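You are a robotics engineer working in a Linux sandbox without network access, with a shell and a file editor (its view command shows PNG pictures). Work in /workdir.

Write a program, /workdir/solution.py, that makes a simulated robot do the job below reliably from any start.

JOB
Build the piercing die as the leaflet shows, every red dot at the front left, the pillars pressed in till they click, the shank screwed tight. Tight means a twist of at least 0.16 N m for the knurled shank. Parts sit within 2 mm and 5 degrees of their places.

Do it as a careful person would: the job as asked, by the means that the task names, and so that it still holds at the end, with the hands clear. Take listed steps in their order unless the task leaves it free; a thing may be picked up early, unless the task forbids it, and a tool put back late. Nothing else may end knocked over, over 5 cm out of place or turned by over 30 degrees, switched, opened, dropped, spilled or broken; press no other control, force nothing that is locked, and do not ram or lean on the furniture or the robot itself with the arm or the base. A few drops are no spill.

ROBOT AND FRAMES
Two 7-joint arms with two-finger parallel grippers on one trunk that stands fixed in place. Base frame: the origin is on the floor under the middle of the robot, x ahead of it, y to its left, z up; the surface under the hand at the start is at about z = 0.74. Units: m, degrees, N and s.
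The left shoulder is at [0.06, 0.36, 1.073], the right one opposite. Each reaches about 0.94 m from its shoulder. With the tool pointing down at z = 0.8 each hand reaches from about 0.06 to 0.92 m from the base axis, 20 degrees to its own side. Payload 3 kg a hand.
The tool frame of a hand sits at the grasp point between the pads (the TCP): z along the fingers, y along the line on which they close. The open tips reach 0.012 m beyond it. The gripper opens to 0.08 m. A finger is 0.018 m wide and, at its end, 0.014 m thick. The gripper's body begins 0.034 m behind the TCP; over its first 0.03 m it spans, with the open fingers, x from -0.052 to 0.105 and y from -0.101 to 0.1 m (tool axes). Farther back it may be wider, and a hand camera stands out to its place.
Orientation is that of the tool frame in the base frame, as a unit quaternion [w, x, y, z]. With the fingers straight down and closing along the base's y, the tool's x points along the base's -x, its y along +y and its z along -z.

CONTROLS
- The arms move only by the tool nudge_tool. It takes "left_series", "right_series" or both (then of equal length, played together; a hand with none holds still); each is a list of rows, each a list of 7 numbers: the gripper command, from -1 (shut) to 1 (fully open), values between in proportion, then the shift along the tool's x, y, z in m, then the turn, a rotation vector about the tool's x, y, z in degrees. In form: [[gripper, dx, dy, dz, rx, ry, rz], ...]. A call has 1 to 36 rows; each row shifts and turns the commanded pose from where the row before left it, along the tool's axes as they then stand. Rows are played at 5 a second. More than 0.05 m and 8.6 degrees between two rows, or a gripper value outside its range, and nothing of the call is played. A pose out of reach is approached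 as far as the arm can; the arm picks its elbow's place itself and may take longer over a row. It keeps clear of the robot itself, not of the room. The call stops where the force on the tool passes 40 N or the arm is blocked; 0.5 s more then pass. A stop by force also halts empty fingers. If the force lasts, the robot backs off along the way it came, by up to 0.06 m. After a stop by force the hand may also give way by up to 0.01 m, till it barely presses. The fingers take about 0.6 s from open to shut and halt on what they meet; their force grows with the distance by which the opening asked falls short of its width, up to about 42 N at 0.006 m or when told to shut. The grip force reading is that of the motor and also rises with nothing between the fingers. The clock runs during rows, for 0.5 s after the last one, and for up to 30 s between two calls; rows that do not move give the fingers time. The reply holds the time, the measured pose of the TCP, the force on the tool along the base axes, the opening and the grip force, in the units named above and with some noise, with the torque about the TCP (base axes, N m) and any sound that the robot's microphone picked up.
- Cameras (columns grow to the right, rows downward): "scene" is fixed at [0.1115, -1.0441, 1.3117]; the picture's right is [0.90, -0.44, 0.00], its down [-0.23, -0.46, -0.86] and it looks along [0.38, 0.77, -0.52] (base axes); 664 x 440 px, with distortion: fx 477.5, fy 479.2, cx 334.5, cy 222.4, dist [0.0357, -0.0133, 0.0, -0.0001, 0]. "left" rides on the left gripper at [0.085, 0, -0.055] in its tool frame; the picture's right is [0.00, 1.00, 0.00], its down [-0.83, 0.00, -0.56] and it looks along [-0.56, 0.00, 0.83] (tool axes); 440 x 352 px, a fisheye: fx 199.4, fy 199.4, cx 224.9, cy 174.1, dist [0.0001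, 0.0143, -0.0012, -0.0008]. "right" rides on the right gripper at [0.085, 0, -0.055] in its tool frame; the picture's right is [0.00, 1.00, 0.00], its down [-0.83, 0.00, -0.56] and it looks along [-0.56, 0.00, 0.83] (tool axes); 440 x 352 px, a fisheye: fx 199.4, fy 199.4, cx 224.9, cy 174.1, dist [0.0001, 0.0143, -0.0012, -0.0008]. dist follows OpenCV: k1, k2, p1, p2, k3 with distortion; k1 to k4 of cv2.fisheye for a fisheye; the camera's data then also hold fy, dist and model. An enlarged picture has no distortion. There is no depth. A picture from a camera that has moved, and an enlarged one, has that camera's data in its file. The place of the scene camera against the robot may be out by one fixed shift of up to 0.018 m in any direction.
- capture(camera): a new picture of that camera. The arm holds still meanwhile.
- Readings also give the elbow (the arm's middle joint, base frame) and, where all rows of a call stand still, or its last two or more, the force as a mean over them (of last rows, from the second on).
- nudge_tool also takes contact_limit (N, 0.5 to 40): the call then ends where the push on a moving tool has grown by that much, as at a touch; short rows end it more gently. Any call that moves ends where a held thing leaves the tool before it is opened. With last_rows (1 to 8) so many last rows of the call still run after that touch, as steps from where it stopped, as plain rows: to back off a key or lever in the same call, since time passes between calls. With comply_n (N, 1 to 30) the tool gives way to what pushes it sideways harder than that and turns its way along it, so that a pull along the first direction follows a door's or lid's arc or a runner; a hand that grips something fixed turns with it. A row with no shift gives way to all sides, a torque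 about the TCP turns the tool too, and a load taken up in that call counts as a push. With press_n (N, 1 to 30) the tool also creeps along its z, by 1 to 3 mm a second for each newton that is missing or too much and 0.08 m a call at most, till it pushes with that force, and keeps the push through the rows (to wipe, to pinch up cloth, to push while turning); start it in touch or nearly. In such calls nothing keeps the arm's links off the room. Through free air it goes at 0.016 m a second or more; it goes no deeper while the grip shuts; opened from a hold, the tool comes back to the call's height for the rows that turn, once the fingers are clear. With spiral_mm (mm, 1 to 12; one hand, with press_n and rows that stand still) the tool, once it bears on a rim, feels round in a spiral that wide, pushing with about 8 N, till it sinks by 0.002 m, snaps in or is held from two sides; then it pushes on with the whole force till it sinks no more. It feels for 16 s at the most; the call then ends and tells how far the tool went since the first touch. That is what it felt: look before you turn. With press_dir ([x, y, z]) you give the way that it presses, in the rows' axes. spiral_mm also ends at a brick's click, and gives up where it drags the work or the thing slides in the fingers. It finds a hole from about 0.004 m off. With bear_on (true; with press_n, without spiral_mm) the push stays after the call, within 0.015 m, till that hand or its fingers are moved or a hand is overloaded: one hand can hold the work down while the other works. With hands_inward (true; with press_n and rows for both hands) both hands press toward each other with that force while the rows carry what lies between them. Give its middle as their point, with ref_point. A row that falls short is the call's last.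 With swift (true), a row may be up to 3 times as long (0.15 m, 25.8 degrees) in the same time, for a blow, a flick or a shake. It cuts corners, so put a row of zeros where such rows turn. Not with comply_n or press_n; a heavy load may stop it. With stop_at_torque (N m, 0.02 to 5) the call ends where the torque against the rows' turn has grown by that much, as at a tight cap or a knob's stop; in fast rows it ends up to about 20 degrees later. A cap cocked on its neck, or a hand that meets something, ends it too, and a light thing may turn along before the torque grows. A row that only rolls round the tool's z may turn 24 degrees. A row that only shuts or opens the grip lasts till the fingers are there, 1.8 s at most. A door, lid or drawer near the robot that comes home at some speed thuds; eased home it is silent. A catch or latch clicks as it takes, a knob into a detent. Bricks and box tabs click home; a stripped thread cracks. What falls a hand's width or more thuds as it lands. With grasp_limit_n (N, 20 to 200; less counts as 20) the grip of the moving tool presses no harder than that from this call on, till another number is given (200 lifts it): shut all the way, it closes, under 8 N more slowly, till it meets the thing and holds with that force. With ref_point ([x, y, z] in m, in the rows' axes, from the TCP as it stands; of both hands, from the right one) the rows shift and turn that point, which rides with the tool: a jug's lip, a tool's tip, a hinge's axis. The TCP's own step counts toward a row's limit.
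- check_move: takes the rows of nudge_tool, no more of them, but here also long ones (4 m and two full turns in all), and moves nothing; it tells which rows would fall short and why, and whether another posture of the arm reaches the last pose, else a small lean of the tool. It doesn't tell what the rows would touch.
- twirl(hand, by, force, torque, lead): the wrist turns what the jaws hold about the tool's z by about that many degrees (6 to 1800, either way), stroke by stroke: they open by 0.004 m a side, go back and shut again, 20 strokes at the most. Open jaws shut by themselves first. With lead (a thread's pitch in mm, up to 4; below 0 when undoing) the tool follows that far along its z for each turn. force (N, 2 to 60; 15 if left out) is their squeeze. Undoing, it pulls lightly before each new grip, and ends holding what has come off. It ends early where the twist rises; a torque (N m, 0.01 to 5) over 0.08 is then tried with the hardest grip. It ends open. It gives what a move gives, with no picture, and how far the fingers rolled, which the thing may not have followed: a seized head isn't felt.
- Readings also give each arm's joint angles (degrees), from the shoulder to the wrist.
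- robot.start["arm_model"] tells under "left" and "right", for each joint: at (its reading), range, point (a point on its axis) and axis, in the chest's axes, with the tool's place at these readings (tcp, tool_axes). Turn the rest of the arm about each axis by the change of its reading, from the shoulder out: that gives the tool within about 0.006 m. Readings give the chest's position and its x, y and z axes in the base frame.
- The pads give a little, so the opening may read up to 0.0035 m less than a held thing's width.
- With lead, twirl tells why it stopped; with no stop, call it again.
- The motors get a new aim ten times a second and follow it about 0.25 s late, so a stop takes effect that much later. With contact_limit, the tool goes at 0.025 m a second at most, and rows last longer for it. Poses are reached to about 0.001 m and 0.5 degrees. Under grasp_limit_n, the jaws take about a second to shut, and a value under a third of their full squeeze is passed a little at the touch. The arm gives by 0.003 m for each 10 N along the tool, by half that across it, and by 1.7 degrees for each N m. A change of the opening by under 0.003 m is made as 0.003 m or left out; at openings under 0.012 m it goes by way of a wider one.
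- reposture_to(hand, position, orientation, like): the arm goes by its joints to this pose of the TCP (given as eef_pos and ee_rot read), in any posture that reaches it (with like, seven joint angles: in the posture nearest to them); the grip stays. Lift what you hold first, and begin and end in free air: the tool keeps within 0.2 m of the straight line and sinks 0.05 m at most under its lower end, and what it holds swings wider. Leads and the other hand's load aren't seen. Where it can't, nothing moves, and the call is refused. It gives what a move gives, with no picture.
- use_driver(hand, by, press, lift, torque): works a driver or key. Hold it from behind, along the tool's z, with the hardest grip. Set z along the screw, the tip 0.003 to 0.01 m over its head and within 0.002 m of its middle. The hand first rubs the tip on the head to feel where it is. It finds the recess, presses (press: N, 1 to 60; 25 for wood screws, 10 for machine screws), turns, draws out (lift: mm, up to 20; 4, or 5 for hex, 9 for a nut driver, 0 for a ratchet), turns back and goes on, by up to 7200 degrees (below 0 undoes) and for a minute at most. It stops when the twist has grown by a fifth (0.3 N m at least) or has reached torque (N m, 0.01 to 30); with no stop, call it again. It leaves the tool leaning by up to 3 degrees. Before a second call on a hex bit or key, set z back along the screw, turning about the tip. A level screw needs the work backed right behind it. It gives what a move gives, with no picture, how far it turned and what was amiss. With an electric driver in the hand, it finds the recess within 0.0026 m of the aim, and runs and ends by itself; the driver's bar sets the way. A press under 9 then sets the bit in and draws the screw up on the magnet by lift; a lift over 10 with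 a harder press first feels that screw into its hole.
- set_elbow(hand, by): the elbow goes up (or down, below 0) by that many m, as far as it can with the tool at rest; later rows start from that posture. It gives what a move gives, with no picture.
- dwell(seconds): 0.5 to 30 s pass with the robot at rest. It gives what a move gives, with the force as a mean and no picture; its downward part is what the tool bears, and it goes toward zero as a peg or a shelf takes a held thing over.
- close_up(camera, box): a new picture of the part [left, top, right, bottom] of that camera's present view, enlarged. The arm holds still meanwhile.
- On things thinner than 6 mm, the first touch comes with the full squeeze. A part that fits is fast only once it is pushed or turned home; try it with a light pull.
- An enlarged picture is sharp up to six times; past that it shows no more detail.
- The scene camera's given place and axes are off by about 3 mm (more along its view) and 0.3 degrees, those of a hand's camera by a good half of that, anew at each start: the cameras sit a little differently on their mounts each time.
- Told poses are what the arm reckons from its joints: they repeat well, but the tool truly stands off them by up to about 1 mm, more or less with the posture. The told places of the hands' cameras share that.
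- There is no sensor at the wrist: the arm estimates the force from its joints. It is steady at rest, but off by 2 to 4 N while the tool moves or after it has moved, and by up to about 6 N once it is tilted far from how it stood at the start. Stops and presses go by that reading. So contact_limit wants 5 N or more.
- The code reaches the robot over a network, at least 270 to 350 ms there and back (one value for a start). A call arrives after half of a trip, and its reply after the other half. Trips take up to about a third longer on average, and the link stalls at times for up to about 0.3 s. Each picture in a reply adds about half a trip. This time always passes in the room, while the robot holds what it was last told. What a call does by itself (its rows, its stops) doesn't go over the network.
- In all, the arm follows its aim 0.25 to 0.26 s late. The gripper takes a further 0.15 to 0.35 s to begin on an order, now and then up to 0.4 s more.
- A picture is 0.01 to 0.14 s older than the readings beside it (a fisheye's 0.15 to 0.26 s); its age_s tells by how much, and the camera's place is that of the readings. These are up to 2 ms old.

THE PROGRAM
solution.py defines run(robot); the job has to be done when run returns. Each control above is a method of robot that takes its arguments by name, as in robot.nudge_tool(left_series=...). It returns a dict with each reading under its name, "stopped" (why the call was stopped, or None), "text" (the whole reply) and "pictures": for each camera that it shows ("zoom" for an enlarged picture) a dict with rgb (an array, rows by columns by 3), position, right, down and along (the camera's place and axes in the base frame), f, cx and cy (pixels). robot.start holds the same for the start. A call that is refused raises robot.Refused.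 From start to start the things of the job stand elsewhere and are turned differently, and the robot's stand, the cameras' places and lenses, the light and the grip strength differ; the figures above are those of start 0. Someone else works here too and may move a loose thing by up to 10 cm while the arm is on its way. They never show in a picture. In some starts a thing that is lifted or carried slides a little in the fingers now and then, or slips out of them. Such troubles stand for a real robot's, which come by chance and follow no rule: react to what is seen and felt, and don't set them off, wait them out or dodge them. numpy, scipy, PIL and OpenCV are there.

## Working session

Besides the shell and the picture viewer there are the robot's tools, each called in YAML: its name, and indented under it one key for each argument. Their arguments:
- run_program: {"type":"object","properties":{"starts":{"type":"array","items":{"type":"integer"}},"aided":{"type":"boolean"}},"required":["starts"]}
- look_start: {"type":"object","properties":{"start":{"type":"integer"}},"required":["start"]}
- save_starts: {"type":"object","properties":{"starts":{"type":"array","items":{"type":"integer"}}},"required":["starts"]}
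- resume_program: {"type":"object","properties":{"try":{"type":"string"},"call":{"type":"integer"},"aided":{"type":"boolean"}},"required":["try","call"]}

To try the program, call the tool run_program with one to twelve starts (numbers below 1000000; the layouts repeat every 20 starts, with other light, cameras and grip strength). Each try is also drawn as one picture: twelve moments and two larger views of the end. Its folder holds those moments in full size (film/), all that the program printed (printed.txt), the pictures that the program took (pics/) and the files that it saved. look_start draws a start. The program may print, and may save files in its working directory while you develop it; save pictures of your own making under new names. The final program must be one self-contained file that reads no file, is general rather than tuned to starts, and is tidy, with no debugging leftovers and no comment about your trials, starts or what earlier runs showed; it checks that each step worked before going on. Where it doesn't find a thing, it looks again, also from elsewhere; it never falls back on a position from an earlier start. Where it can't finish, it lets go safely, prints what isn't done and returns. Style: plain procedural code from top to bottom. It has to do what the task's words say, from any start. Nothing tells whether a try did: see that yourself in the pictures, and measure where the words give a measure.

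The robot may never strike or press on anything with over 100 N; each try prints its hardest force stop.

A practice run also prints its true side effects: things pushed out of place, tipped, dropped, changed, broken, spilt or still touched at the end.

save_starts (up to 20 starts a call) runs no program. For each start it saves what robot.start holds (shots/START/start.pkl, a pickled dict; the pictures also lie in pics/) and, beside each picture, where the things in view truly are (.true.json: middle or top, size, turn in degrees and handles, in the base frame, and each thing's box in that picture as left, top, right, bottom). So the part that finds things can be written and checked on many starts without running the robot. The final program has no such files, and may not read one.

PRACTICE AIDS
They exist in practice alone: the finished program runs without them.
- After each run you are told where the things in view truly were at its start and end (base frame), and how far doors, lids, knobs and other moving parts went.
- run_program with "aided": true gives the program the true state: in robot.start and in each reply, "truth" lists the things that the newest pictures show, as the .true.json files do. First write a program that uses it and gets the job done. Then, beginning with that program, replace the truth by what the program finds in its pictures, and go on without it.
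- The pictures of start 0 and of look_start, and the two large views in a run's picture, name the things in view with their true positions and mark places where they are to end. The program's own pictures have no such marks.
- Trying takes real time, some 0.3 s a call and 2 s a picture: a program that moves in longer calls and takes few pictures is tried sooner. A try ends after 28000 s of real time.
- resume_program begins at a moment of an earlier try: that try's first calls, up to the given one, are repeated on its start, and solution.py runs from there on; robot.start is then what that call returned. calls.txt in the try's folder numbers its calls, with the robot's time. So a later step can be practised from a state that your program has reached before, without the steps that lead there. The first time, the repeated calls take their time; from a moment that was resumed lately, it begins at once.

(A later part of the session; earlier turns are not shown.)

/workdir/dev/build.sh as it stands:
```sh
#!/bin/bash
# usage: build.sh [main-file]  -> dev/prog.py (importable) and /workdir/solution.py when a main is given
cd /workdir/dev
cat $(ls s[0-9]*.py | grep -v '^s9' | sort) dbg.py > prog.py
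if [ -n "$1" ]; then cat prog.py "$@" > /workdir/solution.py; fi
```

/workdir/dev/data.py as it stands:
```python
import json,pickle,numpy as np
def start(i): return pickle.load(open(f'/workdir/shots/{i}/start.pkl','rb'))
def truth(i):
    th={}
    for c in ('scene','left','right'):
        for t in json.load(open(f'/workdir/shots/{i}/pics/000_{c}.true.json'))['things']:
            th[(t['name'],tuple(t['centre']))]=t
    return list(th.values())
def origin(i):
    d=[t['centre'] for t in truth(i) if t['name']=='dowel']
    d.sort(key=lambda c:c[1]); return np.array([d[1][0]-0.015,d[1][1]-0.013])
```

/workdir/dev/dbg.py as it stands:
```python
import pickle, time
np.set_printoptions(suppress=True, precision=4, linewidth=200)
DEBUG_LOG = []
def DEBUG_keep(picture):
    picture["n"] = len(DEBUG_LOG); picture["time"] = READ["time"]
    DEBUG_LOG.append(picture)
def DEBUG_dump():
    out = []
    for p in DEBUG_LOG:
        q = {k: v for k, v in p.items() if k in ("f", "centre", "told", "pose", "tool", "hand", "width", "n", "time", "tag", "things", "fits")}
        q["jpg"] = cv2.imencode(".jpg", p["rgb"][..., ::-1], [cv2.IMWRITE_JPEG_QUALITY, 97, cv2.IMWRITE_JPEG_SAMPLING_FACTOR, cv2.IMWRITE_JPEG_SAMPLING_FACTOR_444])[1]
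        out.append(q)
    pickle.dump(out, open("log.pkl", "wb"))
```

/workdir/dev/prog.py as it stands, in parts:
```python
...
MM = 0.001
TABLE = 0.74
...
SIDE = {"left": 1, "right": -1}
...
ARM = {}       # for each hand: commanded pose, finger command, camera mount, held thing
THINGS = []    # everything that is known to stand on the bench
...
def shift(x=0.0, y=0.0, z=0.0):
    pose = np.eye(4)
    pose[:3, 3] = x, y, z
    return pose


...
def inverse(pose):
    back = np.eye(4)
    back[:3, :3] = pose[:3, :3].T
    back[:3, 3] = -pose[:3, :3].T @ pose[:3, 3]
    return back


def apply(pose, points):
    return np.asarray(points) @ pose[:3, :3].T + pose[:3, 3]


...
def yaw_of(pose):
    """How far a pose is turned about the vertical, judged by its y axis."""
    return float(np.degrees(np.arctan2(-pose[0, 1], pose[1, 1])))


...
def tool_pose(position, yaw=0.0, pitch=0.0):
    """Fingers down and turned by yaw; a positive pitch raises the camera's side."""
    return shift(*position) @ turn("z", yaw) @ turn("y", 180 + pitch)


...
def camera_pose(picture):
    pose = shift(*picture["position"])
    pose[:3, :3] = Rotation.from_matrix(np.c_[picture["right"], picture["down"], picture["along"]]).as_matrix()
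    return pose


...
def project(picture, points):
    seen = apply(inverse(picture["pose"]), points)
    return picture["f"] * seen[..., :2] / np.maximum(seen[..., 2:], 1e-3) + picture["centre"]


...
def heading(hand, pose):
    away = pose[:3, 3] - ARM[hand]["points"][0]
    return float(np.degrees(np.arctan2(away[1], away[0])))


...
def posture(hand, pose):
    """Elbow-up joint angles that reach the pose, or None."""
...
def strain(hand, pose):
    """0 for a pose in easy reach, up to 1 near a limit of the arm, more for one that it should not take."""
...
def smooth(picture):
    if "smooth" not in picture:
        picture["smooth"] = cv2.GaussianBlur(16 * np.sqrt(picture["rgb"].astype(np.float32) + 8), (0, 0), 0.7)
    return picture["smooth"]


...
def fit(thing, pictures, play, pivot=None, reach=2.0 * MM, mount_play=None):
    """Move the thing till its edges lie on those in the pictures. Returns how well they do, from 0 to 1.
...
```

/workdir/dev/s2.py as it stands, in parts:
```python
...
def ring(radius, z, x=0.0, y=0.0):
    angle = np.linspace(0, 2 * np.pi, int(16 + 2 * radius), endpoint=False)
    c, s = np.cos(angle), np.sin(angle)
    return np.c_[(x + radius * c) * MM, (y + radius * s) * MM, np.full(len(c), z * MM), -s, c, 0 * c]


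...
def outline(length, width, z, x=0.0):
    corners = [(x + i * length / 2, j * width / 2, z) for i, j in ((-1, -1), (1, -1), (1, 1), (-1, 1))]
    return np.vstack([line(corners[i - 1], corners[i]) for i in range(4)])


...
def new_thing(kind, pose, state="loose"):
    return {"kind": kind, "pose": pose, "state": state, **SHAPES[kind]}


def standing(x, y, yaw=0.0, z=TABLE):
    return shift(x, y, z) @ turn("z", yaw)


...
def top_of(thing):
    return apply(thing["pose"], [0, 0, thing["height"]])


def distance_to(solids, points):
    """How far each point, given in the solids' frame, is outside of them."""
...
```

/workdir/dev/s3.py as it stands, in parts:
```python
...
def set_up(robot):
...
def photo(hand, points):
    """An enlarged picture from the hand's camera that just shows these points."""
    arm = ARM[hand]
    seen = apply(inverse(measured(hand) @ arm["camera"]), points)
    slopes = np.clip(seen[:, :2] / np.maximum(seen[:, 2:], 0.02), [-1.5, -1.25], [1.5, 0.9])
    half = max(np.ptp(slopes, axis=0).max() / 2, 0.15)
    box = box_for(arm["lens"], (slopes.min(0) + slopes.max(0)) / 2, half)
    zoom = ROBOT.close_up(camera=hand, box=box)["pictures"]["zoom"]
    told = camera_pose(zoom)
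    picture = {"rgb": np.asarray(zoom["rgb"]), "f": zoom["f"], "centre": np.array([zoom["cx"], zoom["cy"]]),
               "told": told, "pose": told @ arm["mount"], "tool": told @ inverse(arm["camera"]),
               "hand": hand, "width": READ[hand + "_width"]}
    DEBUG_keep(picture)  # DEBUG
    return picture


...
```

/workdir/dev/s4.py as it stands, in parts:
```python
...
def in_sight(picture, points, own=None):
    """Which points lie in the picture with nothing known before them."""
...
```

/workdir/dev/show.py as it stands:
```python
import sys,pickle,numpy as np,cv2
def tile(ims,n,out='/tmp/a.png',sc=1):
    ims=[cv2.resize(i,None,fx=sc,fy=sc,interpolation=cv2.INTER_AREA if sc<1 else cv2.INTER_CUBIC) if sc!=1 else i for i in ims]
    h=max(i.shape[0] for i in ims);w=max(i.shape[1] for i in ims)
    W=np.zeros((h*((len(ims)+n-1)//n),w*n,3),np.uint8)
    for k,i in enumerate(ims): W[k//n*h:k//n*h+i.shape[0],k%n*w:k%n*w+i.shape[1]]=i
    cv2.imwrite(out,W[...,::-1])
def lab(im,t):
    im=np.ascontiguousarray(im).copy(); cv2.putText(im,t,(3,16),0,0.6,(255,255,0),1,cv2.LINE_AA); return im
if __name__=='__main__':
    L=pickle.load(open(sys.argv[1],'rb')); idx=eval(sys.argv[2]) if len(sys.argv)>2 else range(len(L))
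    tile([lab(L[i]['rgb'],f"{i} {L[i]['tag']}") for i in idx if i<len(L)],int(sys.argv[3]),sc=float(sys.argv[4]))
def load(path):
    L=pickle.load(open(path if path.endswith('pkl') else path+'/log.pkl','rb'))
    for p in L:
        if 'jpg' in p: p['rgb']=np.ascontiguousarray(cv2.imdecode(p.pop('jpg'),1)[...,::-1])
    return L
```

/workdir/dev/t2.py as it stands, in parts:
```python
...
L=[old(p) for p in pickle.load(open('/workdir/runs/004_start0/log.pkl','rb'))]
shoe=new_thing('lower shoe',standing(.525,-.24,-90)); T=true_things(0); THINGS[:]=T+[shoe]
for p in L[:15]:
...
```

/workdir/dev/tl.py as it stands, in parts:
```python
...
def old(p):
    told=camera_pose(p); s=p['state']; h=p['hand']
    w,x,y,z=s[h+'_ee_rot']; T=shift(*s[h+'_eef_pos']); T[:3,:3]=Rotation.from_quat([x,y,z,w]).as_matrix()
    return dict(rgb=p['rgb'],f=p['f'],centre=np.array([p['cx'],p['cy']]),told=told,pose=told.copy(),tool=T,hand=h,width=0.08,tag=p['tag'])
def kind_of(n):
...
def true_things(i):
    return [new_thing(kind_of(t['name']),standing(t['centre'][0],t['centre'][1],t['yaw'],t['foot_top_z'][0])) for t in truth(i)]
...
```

```bash
cd /workdir/dev; sed -i 's/"centre": np.array(\[zoom\["cx"\], zoom\["cy"\]\]),/"centre": np.array([zoom["cx"], zoom["cy"]]) - 0.5,/' s3.py; sed -i "s/centre=np.array(\[p\['cx'\],p\['cy'\]\]),/centre=np.array([p['cx'],p['cy']])-.5,/" tl.py; ./build.sh
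cat >> tl.py <<'EOF'
class R0:
    def __init__(s,i): s.start=start(i)
def survey(i):
    L=load(f'/workdir/runs/00{7+i//10}_start{i}')
    for p in L: p['centre']=p['centre']-.5
    return L
EOF
cat > t4.py <<'EOF'
from tl import *
set_up(R0(0))
for i in range(20):
    T=true_things(i); d=sorted([t['pose'][:3,3] for t in T if t['kind']=='dowel'],key=lambda c:c[1])[1]
    T.append(new_thing('pillar',standing(d[0],d[1]+.11,0,.746))); sh=d-[.04,.253,0]
    out=[]
    def minpitch(hand,p,yaws=None):
        for pitch in (0,10,20,30,40,50):
            h=heading(hand,shift(*p))
            for y,s in ([(h,1)] if yaws is None else [(y,s) for y in yaws for s in (1,-1)]):
                if min(strain(hand,tool_pose(p+[0,0,dz],y,-s*pitch)) for dz in (0,))<1 and strain(hand,tool_pose(p+[0,0,.08],y,-s*pitch))<1: return pitch
        return 99
    for t in T:
        p=top_of(t); ys=None if t['round'] else [yaw_of(t['pose']),yaw_of(t['pose'])+180]
        r=minpitch('right',p,ys)
        if r>0: out.append(f"{t['kind']}({p[0]:.2f},{p[1]:.2f}) R{r} L{minpitch('left',p,ys)}")
    print(i,'shoe',sh[:2].round(2),'L',minpitch('left',np.r_[sh[:2],.85]),'|','; '.join(out))
EOF
python3 t4.py
```

```text
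0 shoe [ 0.52 -0.24] L 0 | small button(0.39,-0.34) R99 L0; medium button(0.34,-0.35) R99 L0; large punch(0.32,-0.26) R99 L0
1 shoe [ 0.57 -0.19] L 0 | collar(0.61,0.34) R99 L0; large punch(0.37,-0.45) R99 L30
2 shoe [ 0.57 -0.19] L 0 | die block(0.73,0.10) R20 L0; stripper plate(0.52,0.31) R10 L0
3 shoe [ 0.62 -0.29] L 20 | collar(0.71,0.14) R10 L0
4 shoe [ 0.62 -0.14] L 0 | collar(0.72,0.28) R99 L0; pillar(0.67,0.22) R20 L0
5 shoe [ 0.68 -0.24] L 20 | pillar(0.71,0.12) R10 L0
6 shoe [ 0.52 -0.29] L 10 | spring(0.36,-0.35) R99 L0; small button(0.31,-0.26) R99 L0
7 shoe [ 0.68 -0.19] L 10 | collar(0.85,0.22) R99 L10; pillar(0.71,0.17) R20 L0
8 shoe [ 0.48 -0.09] L 0 | spring(0.26,-0.39) R99 L0; small punch(0.27,-0.34) R99 L0; large punch(0.26,-0.51) R99 L40; stripper plate(0.66,0.31) R99 L0; punch plate(0.32,-0.34) R40 L0
9 shoe [ 0.48 -0.24] L 0 | collar(0.64,0.19) R10 L0; medium button(0.29,-0.26) R99 L0; large punch(0.37,-0.32) R99 L0; punch plate(0.31,-0.49) R20 L99
10 shoe [ 0.62 -0.24] L 10 | 
11 shoe [ 0.52 -0.14] L 0 | die block(0.67,0.34) R99 L0; punch plate(0.30,-0.38) R50 L0
12 shoe [ 0.68 -0.19] L 10 | spring(0.81,-0.64) R10 L99; collar(0.82,0.20) R99 L0; large button(0.79,-0.03) R10 L20; stripper plate(0.67,0.33) R99 L0; pillar(0.71,0.17) R20 L0
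13 shoe [ 0.52 -0.29] L 10 | spring(0.31,-0.42) R99 L10
14 shoe [ 0.62 -0.14] L 0 | pillar(0.67,0.22) R20 L0
15 shoe [ 0.57 -0.14] L 0 | die block(0.46,0.33) R10 L0; pillar(0.61,0.22) R10 L0
16 shoe [ 0.52 -0.09] L 0 | die block(0.62,0.40) R99 L0; punch plate(0.36,-0.38) R20 L10; pillar(0.56,0.27) R10 L0
17 shoe [ 0.57 -0.09] L 0 | collar(0.69,0.20) R20 L0; collar(0.75,0.34) R99 L0; pillar(0.61,0.27) R20 L0
18 shoe [ 0.57 -0.24] L 0 | large button(0.35,-0.36) R99 L0; die block(0.80,0.09) R50 L0
19 shoe [ 0.48 -0.24] L 0 | medium button(0.26,-0.58) R99 L99; large punch(0.31,-0.19) R99 L0; punch plate(0.32,-0.44) R30 L20
```

```bash
cd /workdir/dev; cat > t5.py <<'EOF'
from tl import *
set_up(R0(0)); print(ARM['right']['range'].T, ARM['right']['points'])
for x in (.44,.39,.34,.3,.26,.2):
  for z in (.76,.85,.95,1.05):
    p=tool_pose([x,-.35,z],45); print(x,z,round(strain('right',p),2),posture('right',p))
EOF
python3 t5.py
```

```text
[[-164.  -99. -164.    6. -164.  -33. -209.]
 [ 164.   99.  164.  174.  164.  179.  119.]] [[ 0.0602 -0.3599  1.0729]
 [ 0.0602 -0.3599  1.0729]
 [ 0.0205 -0.3605  1.3864]
 [ 0.1024 -0.3586  1.3968]
 [ 0.4446 -0.351   1.2042]
 [ 0.4446 -0.351   1.2042]
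 [ 0.5324 -0.3491  1.0971]]
0.44 0.76 0.38 [  1.473   19.2381  -0.0069 156.6411  -0.0041   4.1174 -43.5108]
0.44 0.85 0.55 [  1.4721  -0.0661  -0.0072 159.9054  -0.009   20.1589 -43.5078]
0.44 0.95 0.44 [  1.4717 -17.6767  -0.0065 157.8517  -0.0086  39.8233 -43.5082]
0.44 1.05 0.07 [  1.4726 -28.3654  -0.0065 150.3149  -0.0077  58.0487 -43.5084]
0.39 0.76 0.8 [  1.7002  16.3943  -0.0091 164.9309  -0.0095  -1.3272 -43.2809]
0.39 0.85 0.99 [  1.6962  -6.8053  -0.0064 168.7507  -0.0126  18.0536 -43.2797]
0.39 0.95 0.87 [  1.6968 -27.6098  -0.006  166.3407  -0.0099  41.2666 -43.2815]
0.39 1.05 0.44 [  1.6981 -38.8433  -0.006  157.814   -0.0085  61.0265 -43.2818]
0.34 0.76 1.19 [  2.0128  14.4508  -0.0163 172.8248  -0.0152  -7.2776 -42.9701]
0.34 0.85 9.0 None
0.34 0.95 9.0 None
0.34 1.05 0.78 [  2.0042 -50.8811  -0.0054 164.6496  -0.0089  66.2265 -42.9749]
0.3 0.76 9.0 None
0.3 0.85 9.0 None
0.3 0.95 9.0 None
0.3 1.05 1.02 [  2.3409 -61.6131  -0.0046 169.4038  -0.0086  72.2068 -42.6376]
0.26 0.76 9.0 None
0.26 0.85 9.0 None
0.26 0.95 9.0 None
0.26 1.05 1.22 [  2.8125 -73.7615  -0.0039 173.4765  -0.0081  80.2809 -42.1659]
0.2 0.76 9.0 None
0.2 0.85 9.0 None
0.2 0.95 9.0 None
0.2 1.05 9.0 None
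```

```bash
cd /workdir/dev
cat > s5.py <<'EOF'
# ---------------------------------------------------------------- finding things

def grain(image):
    """For each pixel the strength of its edge, from 0 to 1, with twice the edge's angle as its phase."""
    dx, dy = cv2.Sobel(image, -1, 1, 0, scale=1 / 8), cv2.Sobel(image, -1, 0, 1, scale=1 / 8)
    doubled = np.dstack([(dx * dx - dy * dy).sum(2), 2 * (dx * dy).sum(2)])
    square = np.linalg.norm(doubled, axis=2, keepdims=True)
    return doubled * np.sqrt(square) / (square + 36) / (np.sqrt(square) + 1e-6)


def onto_plane(picture, pixels, z):
    """Where the rays through these pixels meet a level plane."""
    rays = np.c_[(np.atleast_2d(pixels) - picture["centre"]) / picture["f"], np.ones(len(np.atleast_2d(pixels)))]
    rays = rays @ picture["pose"][:3, :3].T
    eye = picture["pose"][:3, 3]
    return eye + rays * (z - eye[2]) / np.minimum(rays[:, 2:], -0.05)


def shrunk(picture, scale):
    """The picture's smooth form, blurred so that it can be read at this fraction of its size."""
    return cv2.GaussianBlur(smooth(picture), (0, 0), 0.5 / scale) if scale < 0.8 else smooth(picture)


def from_above(picture, image, corner, size, cell, z):
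    """The image laid onto a level plane, with columns along x and rows along y."""
    back = inverse(picture["pose"])
    plane = np.c_[back[:3, :2] * cell, apply(back, [*corner, z])]
    lens = np.array([[picture["f"], 0, picture["centre"][0]], [0, picture["f"], picture["centre"][1]], [0, 0, 1]])
    flags = cv2.INTER_LINEAR | cv2.WARP_INVERSE_MAP
    inside = np.pad(np.ones(np.array(image.shape[:2]) - 6, np.float32), 3)
    return (cv2.warpPerspective(image, lens @ plane, tuple(size), flags=flags, borderMode=cv2.BORDER_REPLICATE),
            cv2.warpPerspective(inside, lens @ plane, tuple(size), flags=flags))


def ring_peaks(pictures, radii, z, low, high, cell, slack):
    """The places between low and high where the pictures agree on level rings of these radii, best first."""
    size = ((np.array(high) - low) / cell).astype(int)
    reach = int(max(radii) / cell) + 3
    spot = np.arange(-reach, reach + 1) + 1j * np.arange(-reach, reach + 1)[:, None]
    band = sum(np.exp(-(np.abs(spot) - radius / cell) ** 2 / 0.7) for radius in radii)
    kernel = band / band.sum() * np.exp(2j * np.angle(spot))
    total, views = np.zeros(size[::-1], np.float32), np.zeros(size[::-1], np.float32)
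    for picture in pictures:
        height, width = picture["rgb"].shape[:2]
        span = onto_plane(picture, [(0, 0), (width, 0), (0, height), (width, height)], z)[:, :2]
        first, last = (np.clip((end - low) / cell, 0, size).astype(int) for end in (span.min(0), span.max(0)))
        if (last - first).min() < 2 * reach:
            continue
        middle = np.r_[low + (first + last) / 2 * cell, z]
        scale = np.linalg.norm(middle - picture["pose"][:3, 3]) / picture["f"] / cell
        image, inside = from_above(picture, shrunk(picture, scale), low + first * cell, last - first, cell, z)
        edges = grain(image)
        answer = cv2.filter2D(edges[..., 0], -1, kernel.real) + cv2.filter2D(edges[..., 1], -1, kernel.imag)
        inside = cv2.erode(inside, np.ones((2 * reach - 5,) * 2), borderValue=0)
        window = np.s_[first[1]:last[1], first[0]:last[0]]
        total[window] += cv2.GaussianBlur(cv2.dilate(answer, np.ones((2 * slack + 1,) * 2)), (0, 0), 0.6 + slack / 2) * inside
        views[window] += inside
    agreed = total / (views + 0.5)
    rows, columns = np.nonzero((agreed >= cv2.dilate(agreed, np.ones((reach, reach)))) & (agreed > 0.1))
    order = np.argsort(-agreed[rows, columns])
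    return [(np.r_[low + cell * np.array([columns[i], rows[i]]), z], float(agreed[rows[i], columns[i]])) for i in order]


def pose_scores(picture, edges, poses, cell):
    """How well edges, put at each of the poses, lie on the picture's edges when read at the cell's size."""
    points = np.einsum("pij,ej->pei", poses[:, :3, :3], edges[:, :3]) + poses[:, None, :3, 3]
    pixels = project(picture, points)
    along = project(picture, points + 0.1 * MM * np.einsum("pij,ej->pei", poses[:, :3, :3], edges[:, 3:])) - pixels
    scale = min(np.linalg.norm(poses[:, :3, 3].mean(0) - picture["pose"][:3, 3]) / picture["f"] / cell, 1)
    key = round(2 * np.log2(scale))
    if ("grain", key) not in picture:
        scale = 2 ** (key / 2)
        picture["grain", key] = grain(shrunk(picture, scale) / scale)
    found = cv2.remap(picture["grain", key], pixels.astype(np.float32), None, cv2.INTER_LINEAR)
    angle = 2 * np.arctan2(along[..., 1], along[..., 0])
    return -(found[..., 0] * np.cos(angle) + found[..., 1] * np.sin(angle)).mean(1)


def red_dots(picture):
    red, green, blue = np.moveaxis(smooth(picture), 2, 0)
    mask = (red > 1.22 * green) & (green < 1.13 * blue)
    _, _, stats, middles = cv2.connectedComponentsWithStats(mask.astype(np.uint8))
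    return [middle for (_, _, w, h, area), middle in zip(stats[1:], middles[1:])
            if area > 20 and area > 0.55 * w * h and 0.4 < w / h < 2.5]


EOF
./build.sh; cat > t6.py <<'EOF'
from tl import *
import time
for i in eval(sys.argv[1]):
    L=survey(i)[:12]; T=true_things(i); THINGS[:]=[]
    t0=time.time(); print('start',i)
    for name,radii,z in (('button',[8.5],25.5),('collar',[14.8,10],30),('punch',[8.2],56),('dowel',[5],49),('pillar',[7,8.8],135),('shank',[13,15],69)):
        pk=ring_peaks(L,np.array(radii)*MM,TABLE+z*MM,np.array([.15,-.95]),np.array([.95,.5]),1.25*MM,1)
        def nm(p):
            t=min(T,key=lambda t:np.linalg.norm(t['pose'][:2,3]-p[:2])); d=np.linalg.norm(t['pose'][:2,3]-p[:2])
            return t['kind'][:7] if d<.006 else f"({p[0]:.2f},{p[1]:.2f})" 
        print(' ',name,' '.join(f"{nm(p)}:{s:.2f}" for p,s in pk[:8]))
    dots=[[len([d for d in red_dots(p) if np.linalg.norm(d-project(p,apply(t['pose'],t['dot'])))<8]) for p in L] for t in T if 'dot' in t]
    print('  dots',[sum(d) for d in dots],'all',sum(len(red_dots(p)) for p in L),round(time.time()-t0,1))
EOF
python3 t6.py "[0,1,7,12]"
```

```text
start 0
  button (0.57,-0.54):0.79 (0.46,-0.41):0.78 (0.46,-0.56):0.77 (0.53,-0.16):0.72 (0.53,-0.32):0.70 die blo:0.66 (0.57,-0.50):0.64 (0.40,-0.14):0.64
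  collar collar:0.74 spring:0.61 collar:0.60 spring:0.57 (0.46,-0.41):0.32 (0.33,-0.56):0.32 (0.35,-0.35):0.32 (0.53,-0.17):0.31
  punch medium :0.83 (0.52,-0.32):0.69 (0.39,-0.14):0.62 (0.56,-0.50):0.62 small p:0.61 collar:0.61 (0.40,-0.06):0.61 spring:0.60
  dowel dowel:0.80 dowel:0.79 upper s:0.69 (0.56,-0.50):0.63 (0.39,-0.47):0.62 (0.53,-0.29):0.61 (0.42,-0.12):0.59 (0.33,-0.56):0.58
  pillar (0.57,0.07):0.67 (0.57,0.12):0.66 (0.45,-0.68):0.61 (0.59,-0.48):0.59 (0.44,0.27):0.59 (0.42,-0.07):0.59 (0.51,-0.31):0.54 (0.47,-0.54):0.54
  shank (0.57,-0.60):0.63 (0.44,-0.68):0.54 (0.43,0.26):0.51 (0.40,-0.06):0.47 (0.61,-0.48):0.43 (0.34,-0.55):0.33 (0.75,-0.22):0.31 (0.71,-0.15):0.29
  dots [2, 4, 2, 4] all 16 1.7
start 1
  button die blo:0.83 (0.55,0.01):0.78 (0.52,-0.35):0.78 (0.61,-0.49):0.75 collar:0.75 (0.50,-0.50):0.72 (0.57,-0.11):0.71 (0.57,-0.26):0.70
  collar spring:0.65 collar:0.61 collar:0.61 spring:0.54 (0.54,0.06):0.41 (0.67,0.12):0.35 die blo:0.33 (0.52,-0.35):0.31
  punch (0.54,0.02):0.78 (0.54,0.05):0.77 (0.60,0.34):0.76 (0.50,-0.50):0.74 (0.57,-0.11):0.70 medium :0.69 (0.43,-0.53):0.63 (0.66,0.12):0.60
  dowel (0.43,-0.44):0.74 (0.56,0.00):0.71 (0.53,-0.09):0.71 (0.53,0.09):0.67 dowel:0.66 dowel:0.66 (0.43,-0.46):0.59 (0.38,-0.50):0.57
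  pillar (0.53,0.07):0.67 (0.57,0.34):0.61 (0.64,-0.04):0.57 (0.70,-0.48):0.57 (0.64,-0.68):0.56 (0.62,0.12):0.55 (0.62,0.17):0.55 (0.55,-0.27):0.54
  shank (0.60,0.34):0.48 (0.61,-0.55):0.47 (0.76,-0.47):0.43 (0.68,-0.68):0.40 (0.60,-0.57):0.29 (0.52,0.08):0.27 (0.52,-0.34):0.27 (0.43,-0.53):0.26
  dots [4, 2, 2, 3] all 15 1.8
start 7
  button (0.60,-0.36):0.84 (0.61,-0.51):0.84 spring:0.75 spring:0.75 collar:0.75 (0.68,-0.27):0.73 (0.58,-0.76):0.72 (0.68,-0.12):0.67
  collar spring:0.78 spring:0.77 collar:0.74 (0.72,-0.55):0.37 (0.58,0.21):0.36 (0.60,-0.36):0.35 (0.52,-0.49):0.34 (0.61,-0.51):0.33
  punch collar:0.75 (0.52,-0.49):0.72 medium :0.72 large p:0.68 (0.66,-0.27):0.63 (0.70,-0.49):0.63 (0.66,-0.11):0.62 (0.46,-0.10):0.59
  dowel (0.52,-0.40):0.77 (0.52,-0.42):0.65 (0.51,-0.32):0.64 (0.63,-0.10):0.59 (0.46,-0.10):0.57 dowel:0.56 (0.71,-0.49):0.56 dowel:0.55
  pillar (0.50,-0.24):0.74 (0.53,0.11):0.72 (0.50,-0.56):0.70 (0.55,0.17):0.68 (0.55,0.24):0.68 (0.57,-0.51):0.61 (0.57,-0.34):0.61 (0.51,-0.32):0.58
  shank (0.55,0.11):0.60 (0.72,-0.55):0.57 (0.50,-0.57):0.45 (0.50,-0.23):0.45 (0.51,-0.32):0.35 (0.50,-0.20):0.34 (0.50,-0.60):0.32 (0.51,-0.49):0.32
  dots [4, 4, 3, 4] all 16 1.6
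start 12
  button (0.60,-0.65):0.78 die blo:0.72 (0.72,-0.49):0.72 (0.51,-0.49):0.71 (0.67,-0.26):0.69 (0.56,-0.14):0.69 spring:0.69 collar:0.68
  collar spring:0.76 collar:0.69 (0.80,-0.64):0.53 (0.55,-0.09):0.39 (0.71,-0.55):0.37 medium :0.33 (0.60,-0.65):0.31 (0.58,0.31):0.30
  punch medium :0.83 (0.55,-0.12):0.73 (0.55,-0.14):0.68 (0.55,-0.09):0.67 (0.51,-0.49):0.66 (0.61,-0.50):0.63 (0.70,-0.49):0.61 medium :0.61
  dowel (0.52,-0.45):0.76 (0.57,-0.15):0.72 punch p:0.69 medium :0.66 small b:0.64 dowel:0.62 dowel:0.62 (0.62,-0.09):0.60
  pillar (0.54,-0.28):0.72 (0.53,-0.10):0.66 (0.59,-0.04):0.61 (0.52,-0.36):0.57 (0.50,-0.53):0.57 (0.57,-0.66):0.57 (0.54,-0.11):0.51 (0.48,-0.32):0.51
  shank (0.55,-0.27):0.61 (0.71,-0.55):0.58 (0.69,-0.54):0.38 (0.49,-0.54):0.33 (0.51,-0.54):0.33 (0.62,-0.03):0.31 (0.53,-0.08):0.28 (0.57,0.32):0.28
  dots [4, 1, 4, 5] all 15 1.6
```

```bash
cd /workdir/dev; cat > t6.py <<'EOF'
from tl import *
import time
for i in eval(sys.argv[1]):
    L=survey(i); T=true_things(i); THINGS[:]=[]
    d=sorted([t['pose'][:3,3] for t in T if t['kind']=='dowel'],key=lambda c:c[1])[1]
    T+=[new_thing('pillar',standing(d[0],d[1]+y,0,.746)) for y in(.054,.11)]+[new_thing('shank',standing(d[0],d[1]-.61,0,.758))]
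    plates=[t for t in T if not t['round']]+[new_thing('lower shoe',standing(d[0]-.04,d[1]-.253,-90))]
    t0=time.time(); print('start',i)
    for name,radii,z in (('button',[8.5],25.5),('collar',[14.8,10],30),('punch',[8.2],56),('dowel',[5],49),('pillar',[7,8.8],135),('shank',[13,15],69)):
        pk=ring_peaks(L,np.array(radii)*MM,TABLE+z*MM,np.array([.15,-.95]),np.array([.95,.5]),1.25*MM,1)
        pk=[(p,s) for p,s in pk if min(distance_to(t['solids'],apply(inverse(t['pose']),[[p[0],p[1],.744]]))[0] for t in plates)>0]
        def nm(p):
            t=min(T,key=lambda t:np.linalg.norm(t['pose'][:2,3]-p[:2])); d=np.linalg.norm(t['pose'][:2,3]-p[:2])
            return t['kind'].replace('small ','s').replace('medium ','m').replace('large ','l') if d<.008 else f"({p[0]:.2f},{p[1]:.2f})" 
        print(' ',name,' '.join(f"{nm(p)}:{s:.2f}" for p,s in pk[:9 if name in('button','punch') else 5]))
EOF
python3 t6.py "[0,1,7,12]"
```

```text
start 0
  button (0.57,-0.54):0.84 (0.57,-0.50):0.70 collar:0.69 spring:0.69 spring:0.64 collar:0.64 lbutton:0.60 mbutton:0.58 (0.57,-0.45):0.52
  collar collar:0.79 spring:0.78 spring:0.75 collar:0.75 lbutton:0.32
  punch mpunch:0.87 spunch:0.70 collar:0.62 spring:0.59 (0.56,-0.54):0.59 (0.33,-0.56):0.52 (0.56,-0.50):0.50 (0.40,-0.06):0.47 (0.35,-0.35):0.46
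  dowel dowel:0.84 dowel:0.83 (0.33,-0.56):0.58 sbutton:0.58 (0.35,-0.35):0.58
  pillar pillar:0.70 pillar:0.70 (0.60,-0.50):0.53 (0.39,-0.20):0.46 sbutton:0.43
  shank shank:0.70 (0.44,-0.68):0.57 (0.41,-0.07):0.51 (0.43,0.26):0.49 (0.62,-0.48):0.43
start 1
  button collar:0.82 (0.61,-0.49):0.81 (0.62,-0.44):0.74 collar:0.74 spring:0.67 lbutton:0.66 spring:0.64 (0.61,-0.39):0.53 mbutton:0.46
  collar collar:0.80 collar:0.77 spring:0.73 spring:0.62 shank:0.34
  punch mpunch:0.83 collar:0.69 spunch:0.67 (0.61,-0.49):0.55 (0.63,0.12):0.52 lpunch:0.51 (0.77,-0.47):0.50 (0.39,-0.50):0.47 (0.69,-0.68):0.46
  dowel dowel:0.78 dowel:0.77 mbutton:0.57 (0.78,-0.34):0.49 (0.61,-0.49):0.49
  pillar pillar:0.67 pillar:0.67 (0.73,-0.48):0.57 (0.67,-0.04):0.54 (0.60,0.33):0.51
  shank shank:0.67 collar:0.53 (0.68,-0.68):0.51 (0.76,-0.47):0.43 (0.69,-0.00):0.27
start 7
  button collar:0.78 (0.72,-0.49):0.75 spring:0.75 spring:0.73 collar:0.69 lbutton:0.65 (0.72,-0.45):0.61 mbutton:0.60 dowel:0.50
  collar spring:0.79 spring:0.78 collar:0.76 collar:0.62 shank:0.38
  punch lpunch:0.71 mpunch:0.70 spunch:0.67 (0.73,0.12):0.54 collar:0.50 (0.71,-0.49):0.43 (0.77,-0.09):0.39 (0.87,-0.09):0.39 (0.86,-0.09):0.38
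  dowel dowel:0.74 dowel:0.73 (0.87,-0.35):0.47 (0.87,-0.31):0.42 (0.87,-0.27):0.42
  pillar (0.50,-0.24):0.74 (0.53,0.11):0.72 (0.50,-0.56):0.70 pillar:0.65 pillar:0.63
  shank shank:0.64 (0.50,-0.23):0.45 (0.54,0.11):0.42 (0.50,-0.57):0.37 (0.88,-0.16):0.27
start 12
  button (0.71,-0.49):0.81 collar:0.76 collar:0.72 (0.71,-0.44):0.72 spring:0.71 lbutton:0.69 spring:0.68 mbutton:0.63 sbutton:0.56
  collar collar:0.79 spring:0.79 collar:0.71 spring:0.67 shank:0.39
  punch mpunch:0.85 lpunch:0.69 mbutton:0.61 (0.73,0.12):0.56 sbutton:0.55 (0.80,-0.63):0.45 (0.71,-0.49):0.43 spunch:0.42 (0.79,-0.02):0.41
  dowel dowel:0.71 dowel:0.71 mbutton:0.66 sbutton:0.64 (0.89,-0.41):0.46
  pillar (0.54,-0.28):0.72 pillar:0.63 pillar:0.62 (0.64,-0.04):0.60 (0.78,0.24):0.60
  shank shank:0.68 (0.55,-0.27):0.45 (0.79,-0.65):0.36 (0.79,-0.62):0.30 (0.80,0.22):0.30
```

```bash
cd /workdir/dev; python3 -c "
from tl import *
ims=[]
for i in (0,3,7,8,12,16):
    ims.append(lab(start(i)['pictures']['scene']['rgb'][20:300,280:664],str(i)))
tile(ims,3,sc=1.6)
"
```

```text
(no output)
```

View /tmp/a.png

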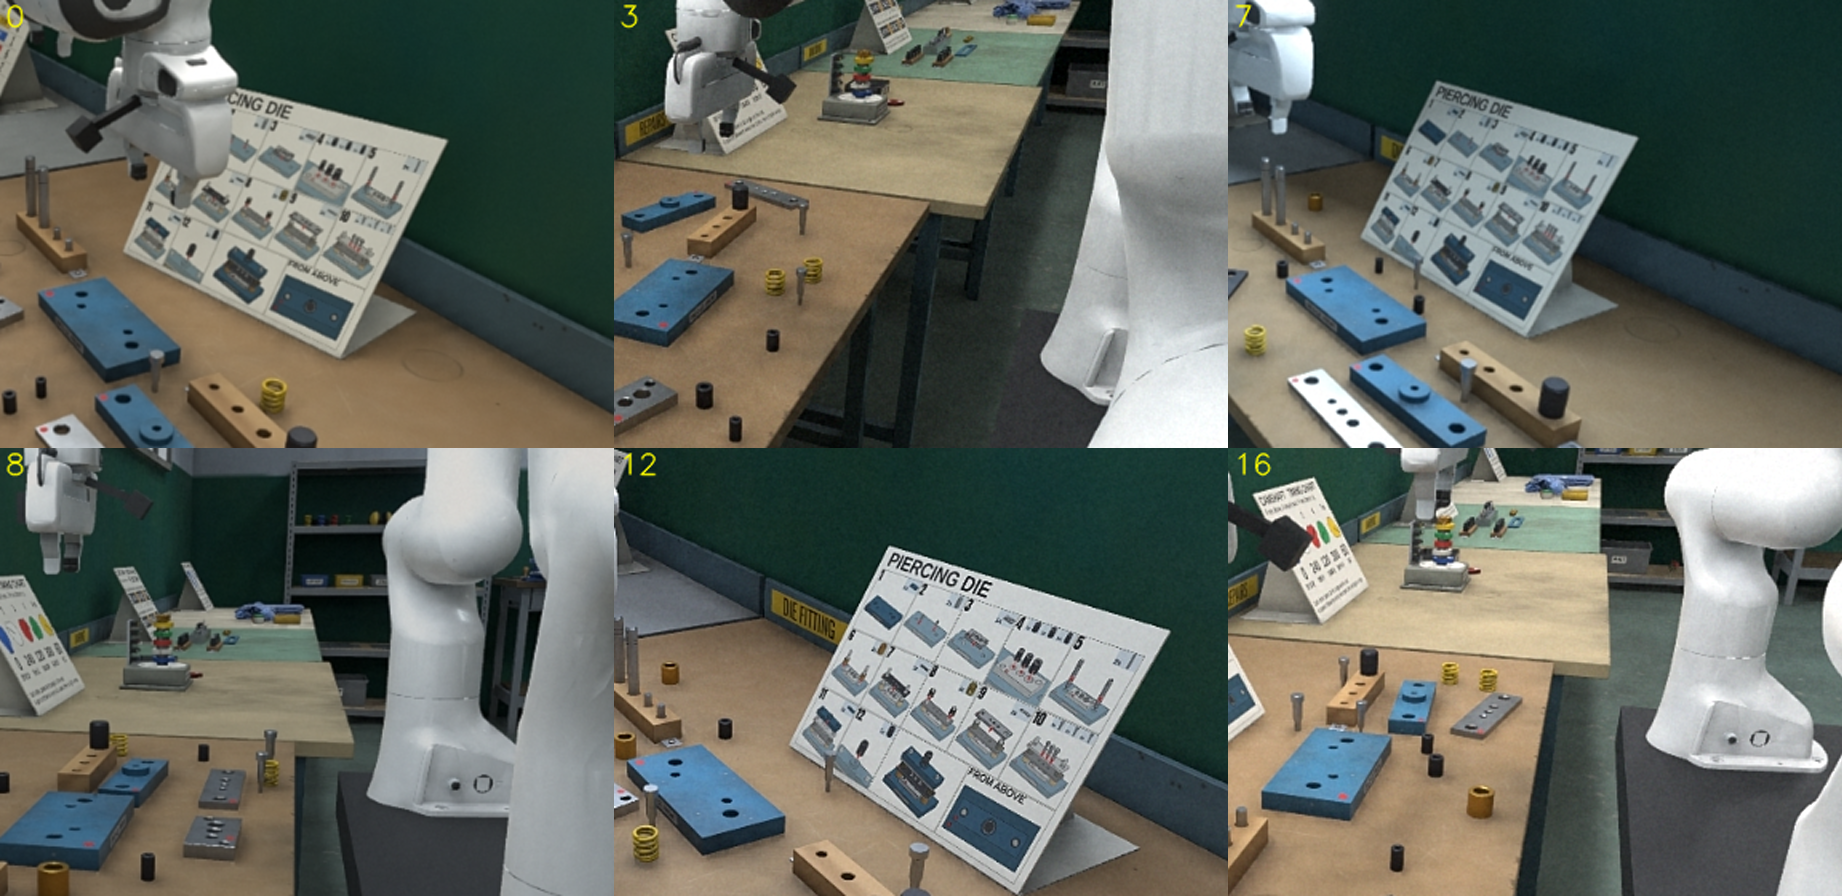

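```bash
cd /workdir/dev; cat > t7.py <<'EOF'
from tl import *
from scipy.optimize import least_squares
for i,off,px in ((7,(1228,0),[(1437,81),(1638,136),(1523,338),(1360,240),(1617,306)]),(12,(614,448),[(891,546),(1170,630),(1018,893),(790,745),(1138,848)])):
    p=start(i)['pictures']['scene']; px=(np.array(px)-off)/1.6+[280,20]
    K=np.array([[p['f'],0,p['cx']],[0,p['fy'],p['cy']],[0,0,1]]); C=camera_pose(p)
    def res(v):
        x,y,yaw,W,H,D,F=v
        P=apply(standing(x,y,yaw),[(D,W/2,H),(D,-W/2,H),(0,-W/2,0),(0,W/2,0),(F,-W/2,0)])
        u=cv2.projectPoints(apply(inverse(C),P),np.zeros(3),np.zeros(3),K,np.array(p['dist'],float))[0][:,0]
        return (u-px).ravel()
    r=least_squares(res,[.8,-.2,0,.4,.25,.1,.15]); print(r.x,abs(r.fun).max())
ims=[survey(i)[k]['rgb'] for i in (3,7,12,16) for k in (15,17,19)]
tile(ims,6,sc=.7)
EOF
python3 t7.py
```

```text
[ 0.8628 -0.1461  0.9101  0.4286  0.2714  0.1591  0.1978] 0.42551017225150645
[ 0.8851 -0.2832  2.4392  0.4311  0.269   0.1531  0.1936] 0.43034116143496703
```

View /tmp/a.png

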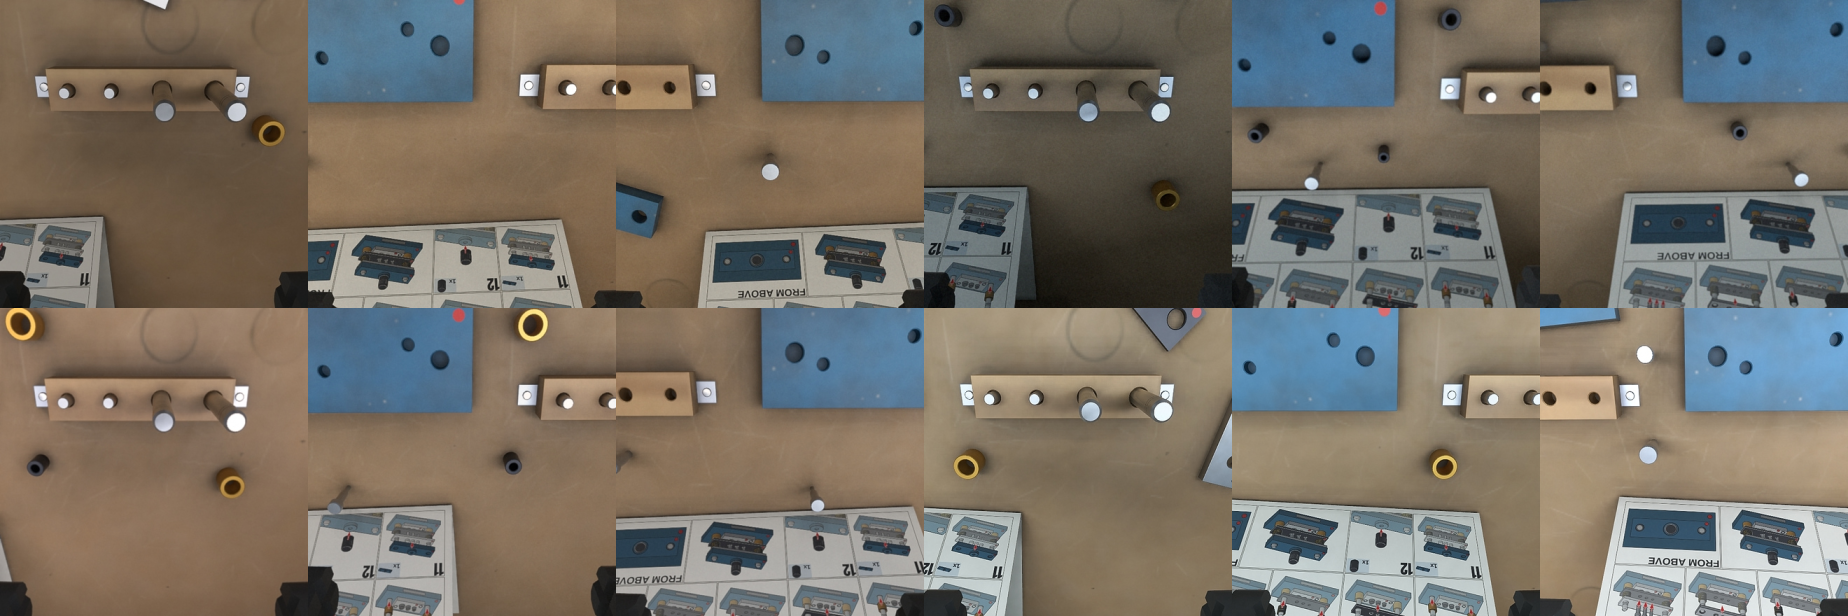

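```bash
cd /workdir/dev; cat > t8.py <<'EOF'
from tl import *
from collections import defaultdict
S=defaultdict(list)
for i in range(20):
    L=survey(i); T=true_things(i); THINGS[:]=T
    B={h:np.median(np.vstack([smooth(p)[::8,::8].reshape(-1,3) for p in L if p['hand']==h]),0) for h in SIDE}
    for p in L:
        im=np.log(smooth(p)/B[p['hand']])
        for t in T:
            if t['round']:
                r=t['radius']/MM*(.5 if 'punch' in t['kind'] or t['kind']=='dowel' else .83); P=ring(r,t['height']/MM)[:,:3]
            else: P=outline(100,36,t['height']/MM if 'upper' not in t['kind'] else 25)[:,:3]
            P=apply(t['pose'],P); ok=in_sight(p,P,t)
            if ok.mean()<.9: continue
            if fit(t,[p],[3,3,0,0,0,1],reach=3*MM)<.4: continue
            u=project(p,P).round().astype(int).clip(0,439); c=np.median(im[u[:,1],u[:,0]],0)
            S[t['kind'].split()[-1] if t['round'] else t['kind']].append((c[2]-c[0],c[1],c[1]-c[0],i))
        u=np.random.randint(20,420,(5,2)); 
        for c in im[u[:,1],u[:,0]]: S['any'].append((c[2]-c[0],c[1],c[1]-c[0],i))
for k,v in S.items():
    v=np.array(v); q=[0,5,50,95,100] if k!='any' else [5,20,50,70,80]; print(k.ljust(15),len(v),*[np.percentile(v[:,j],q).round(2) for j in range(3)])
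EOF
python3 t8.py
```

```text
collar          163 [-0.32 -0.3  -0.25 -0.06 -0.01] [-0.2  -0.04  0.18  0.34  0.42] [-0.07 -0.06 -0.04  0.04  0.06]
any             2400 [-0.05 -0.03 -0.01  0.01  0.17] [-0.32 -0.1  -0.    0.03  0.05] [-0.03 -0.02 -0.01  0.    0.07]
dowel           236 [0.01 0.12 0.17 0.21 0.22] [-0.05  0.11  0.32  0.41  0.53] [-0.02  0.04  0.07  0.09  0.1 ]
stripper plate  60 [0.2  0.2  0.22 0.24 0.24] [-0.43 -0.32 -0.15 -0.08 -0.06] [0.07 0.07 0.08 0.09 0.09]
die block       66 [0.09 0.15 0.19 0.21 0.22] [-0.38 -0.03  0.33  0.41  0.45] [0.03 0.05 0.07 0.09 0.13]
button          214 [0.01 0.11 0.19 0.22 0.23] [-0.69 -0.36 -0.24 -0.1  -0.01] [-0.01  0.03  0.06  0.08  0.08]
punch           271 [0.11 0.14 0.2  0.22 0.23] [-0.14  0.02  0.27  0.39  0.43] [0.04 0.05 0.08 0.09 0.1 ]
punch plate     44 [0.17 0.18 0.2  0.22 0.22] [-0.03  0.    0.17  0.36  0.39] [0.07 0.07 0.08 0.09 0.1 ]
upper shoe      34 [0.43 0.44 0.46 0.49 0.52] [-0.09 -0.01  0.02  0.06  0.06] [0.23 0.24 0.25 0.28 0.3 ]
spring          118 [-0.52 -0.43 -0.33 -0.22 -0.09] [-0.07  0.01  0.15  0.23  0.29] [-0.03 -0.02 -0.01  0.    0.01]
```

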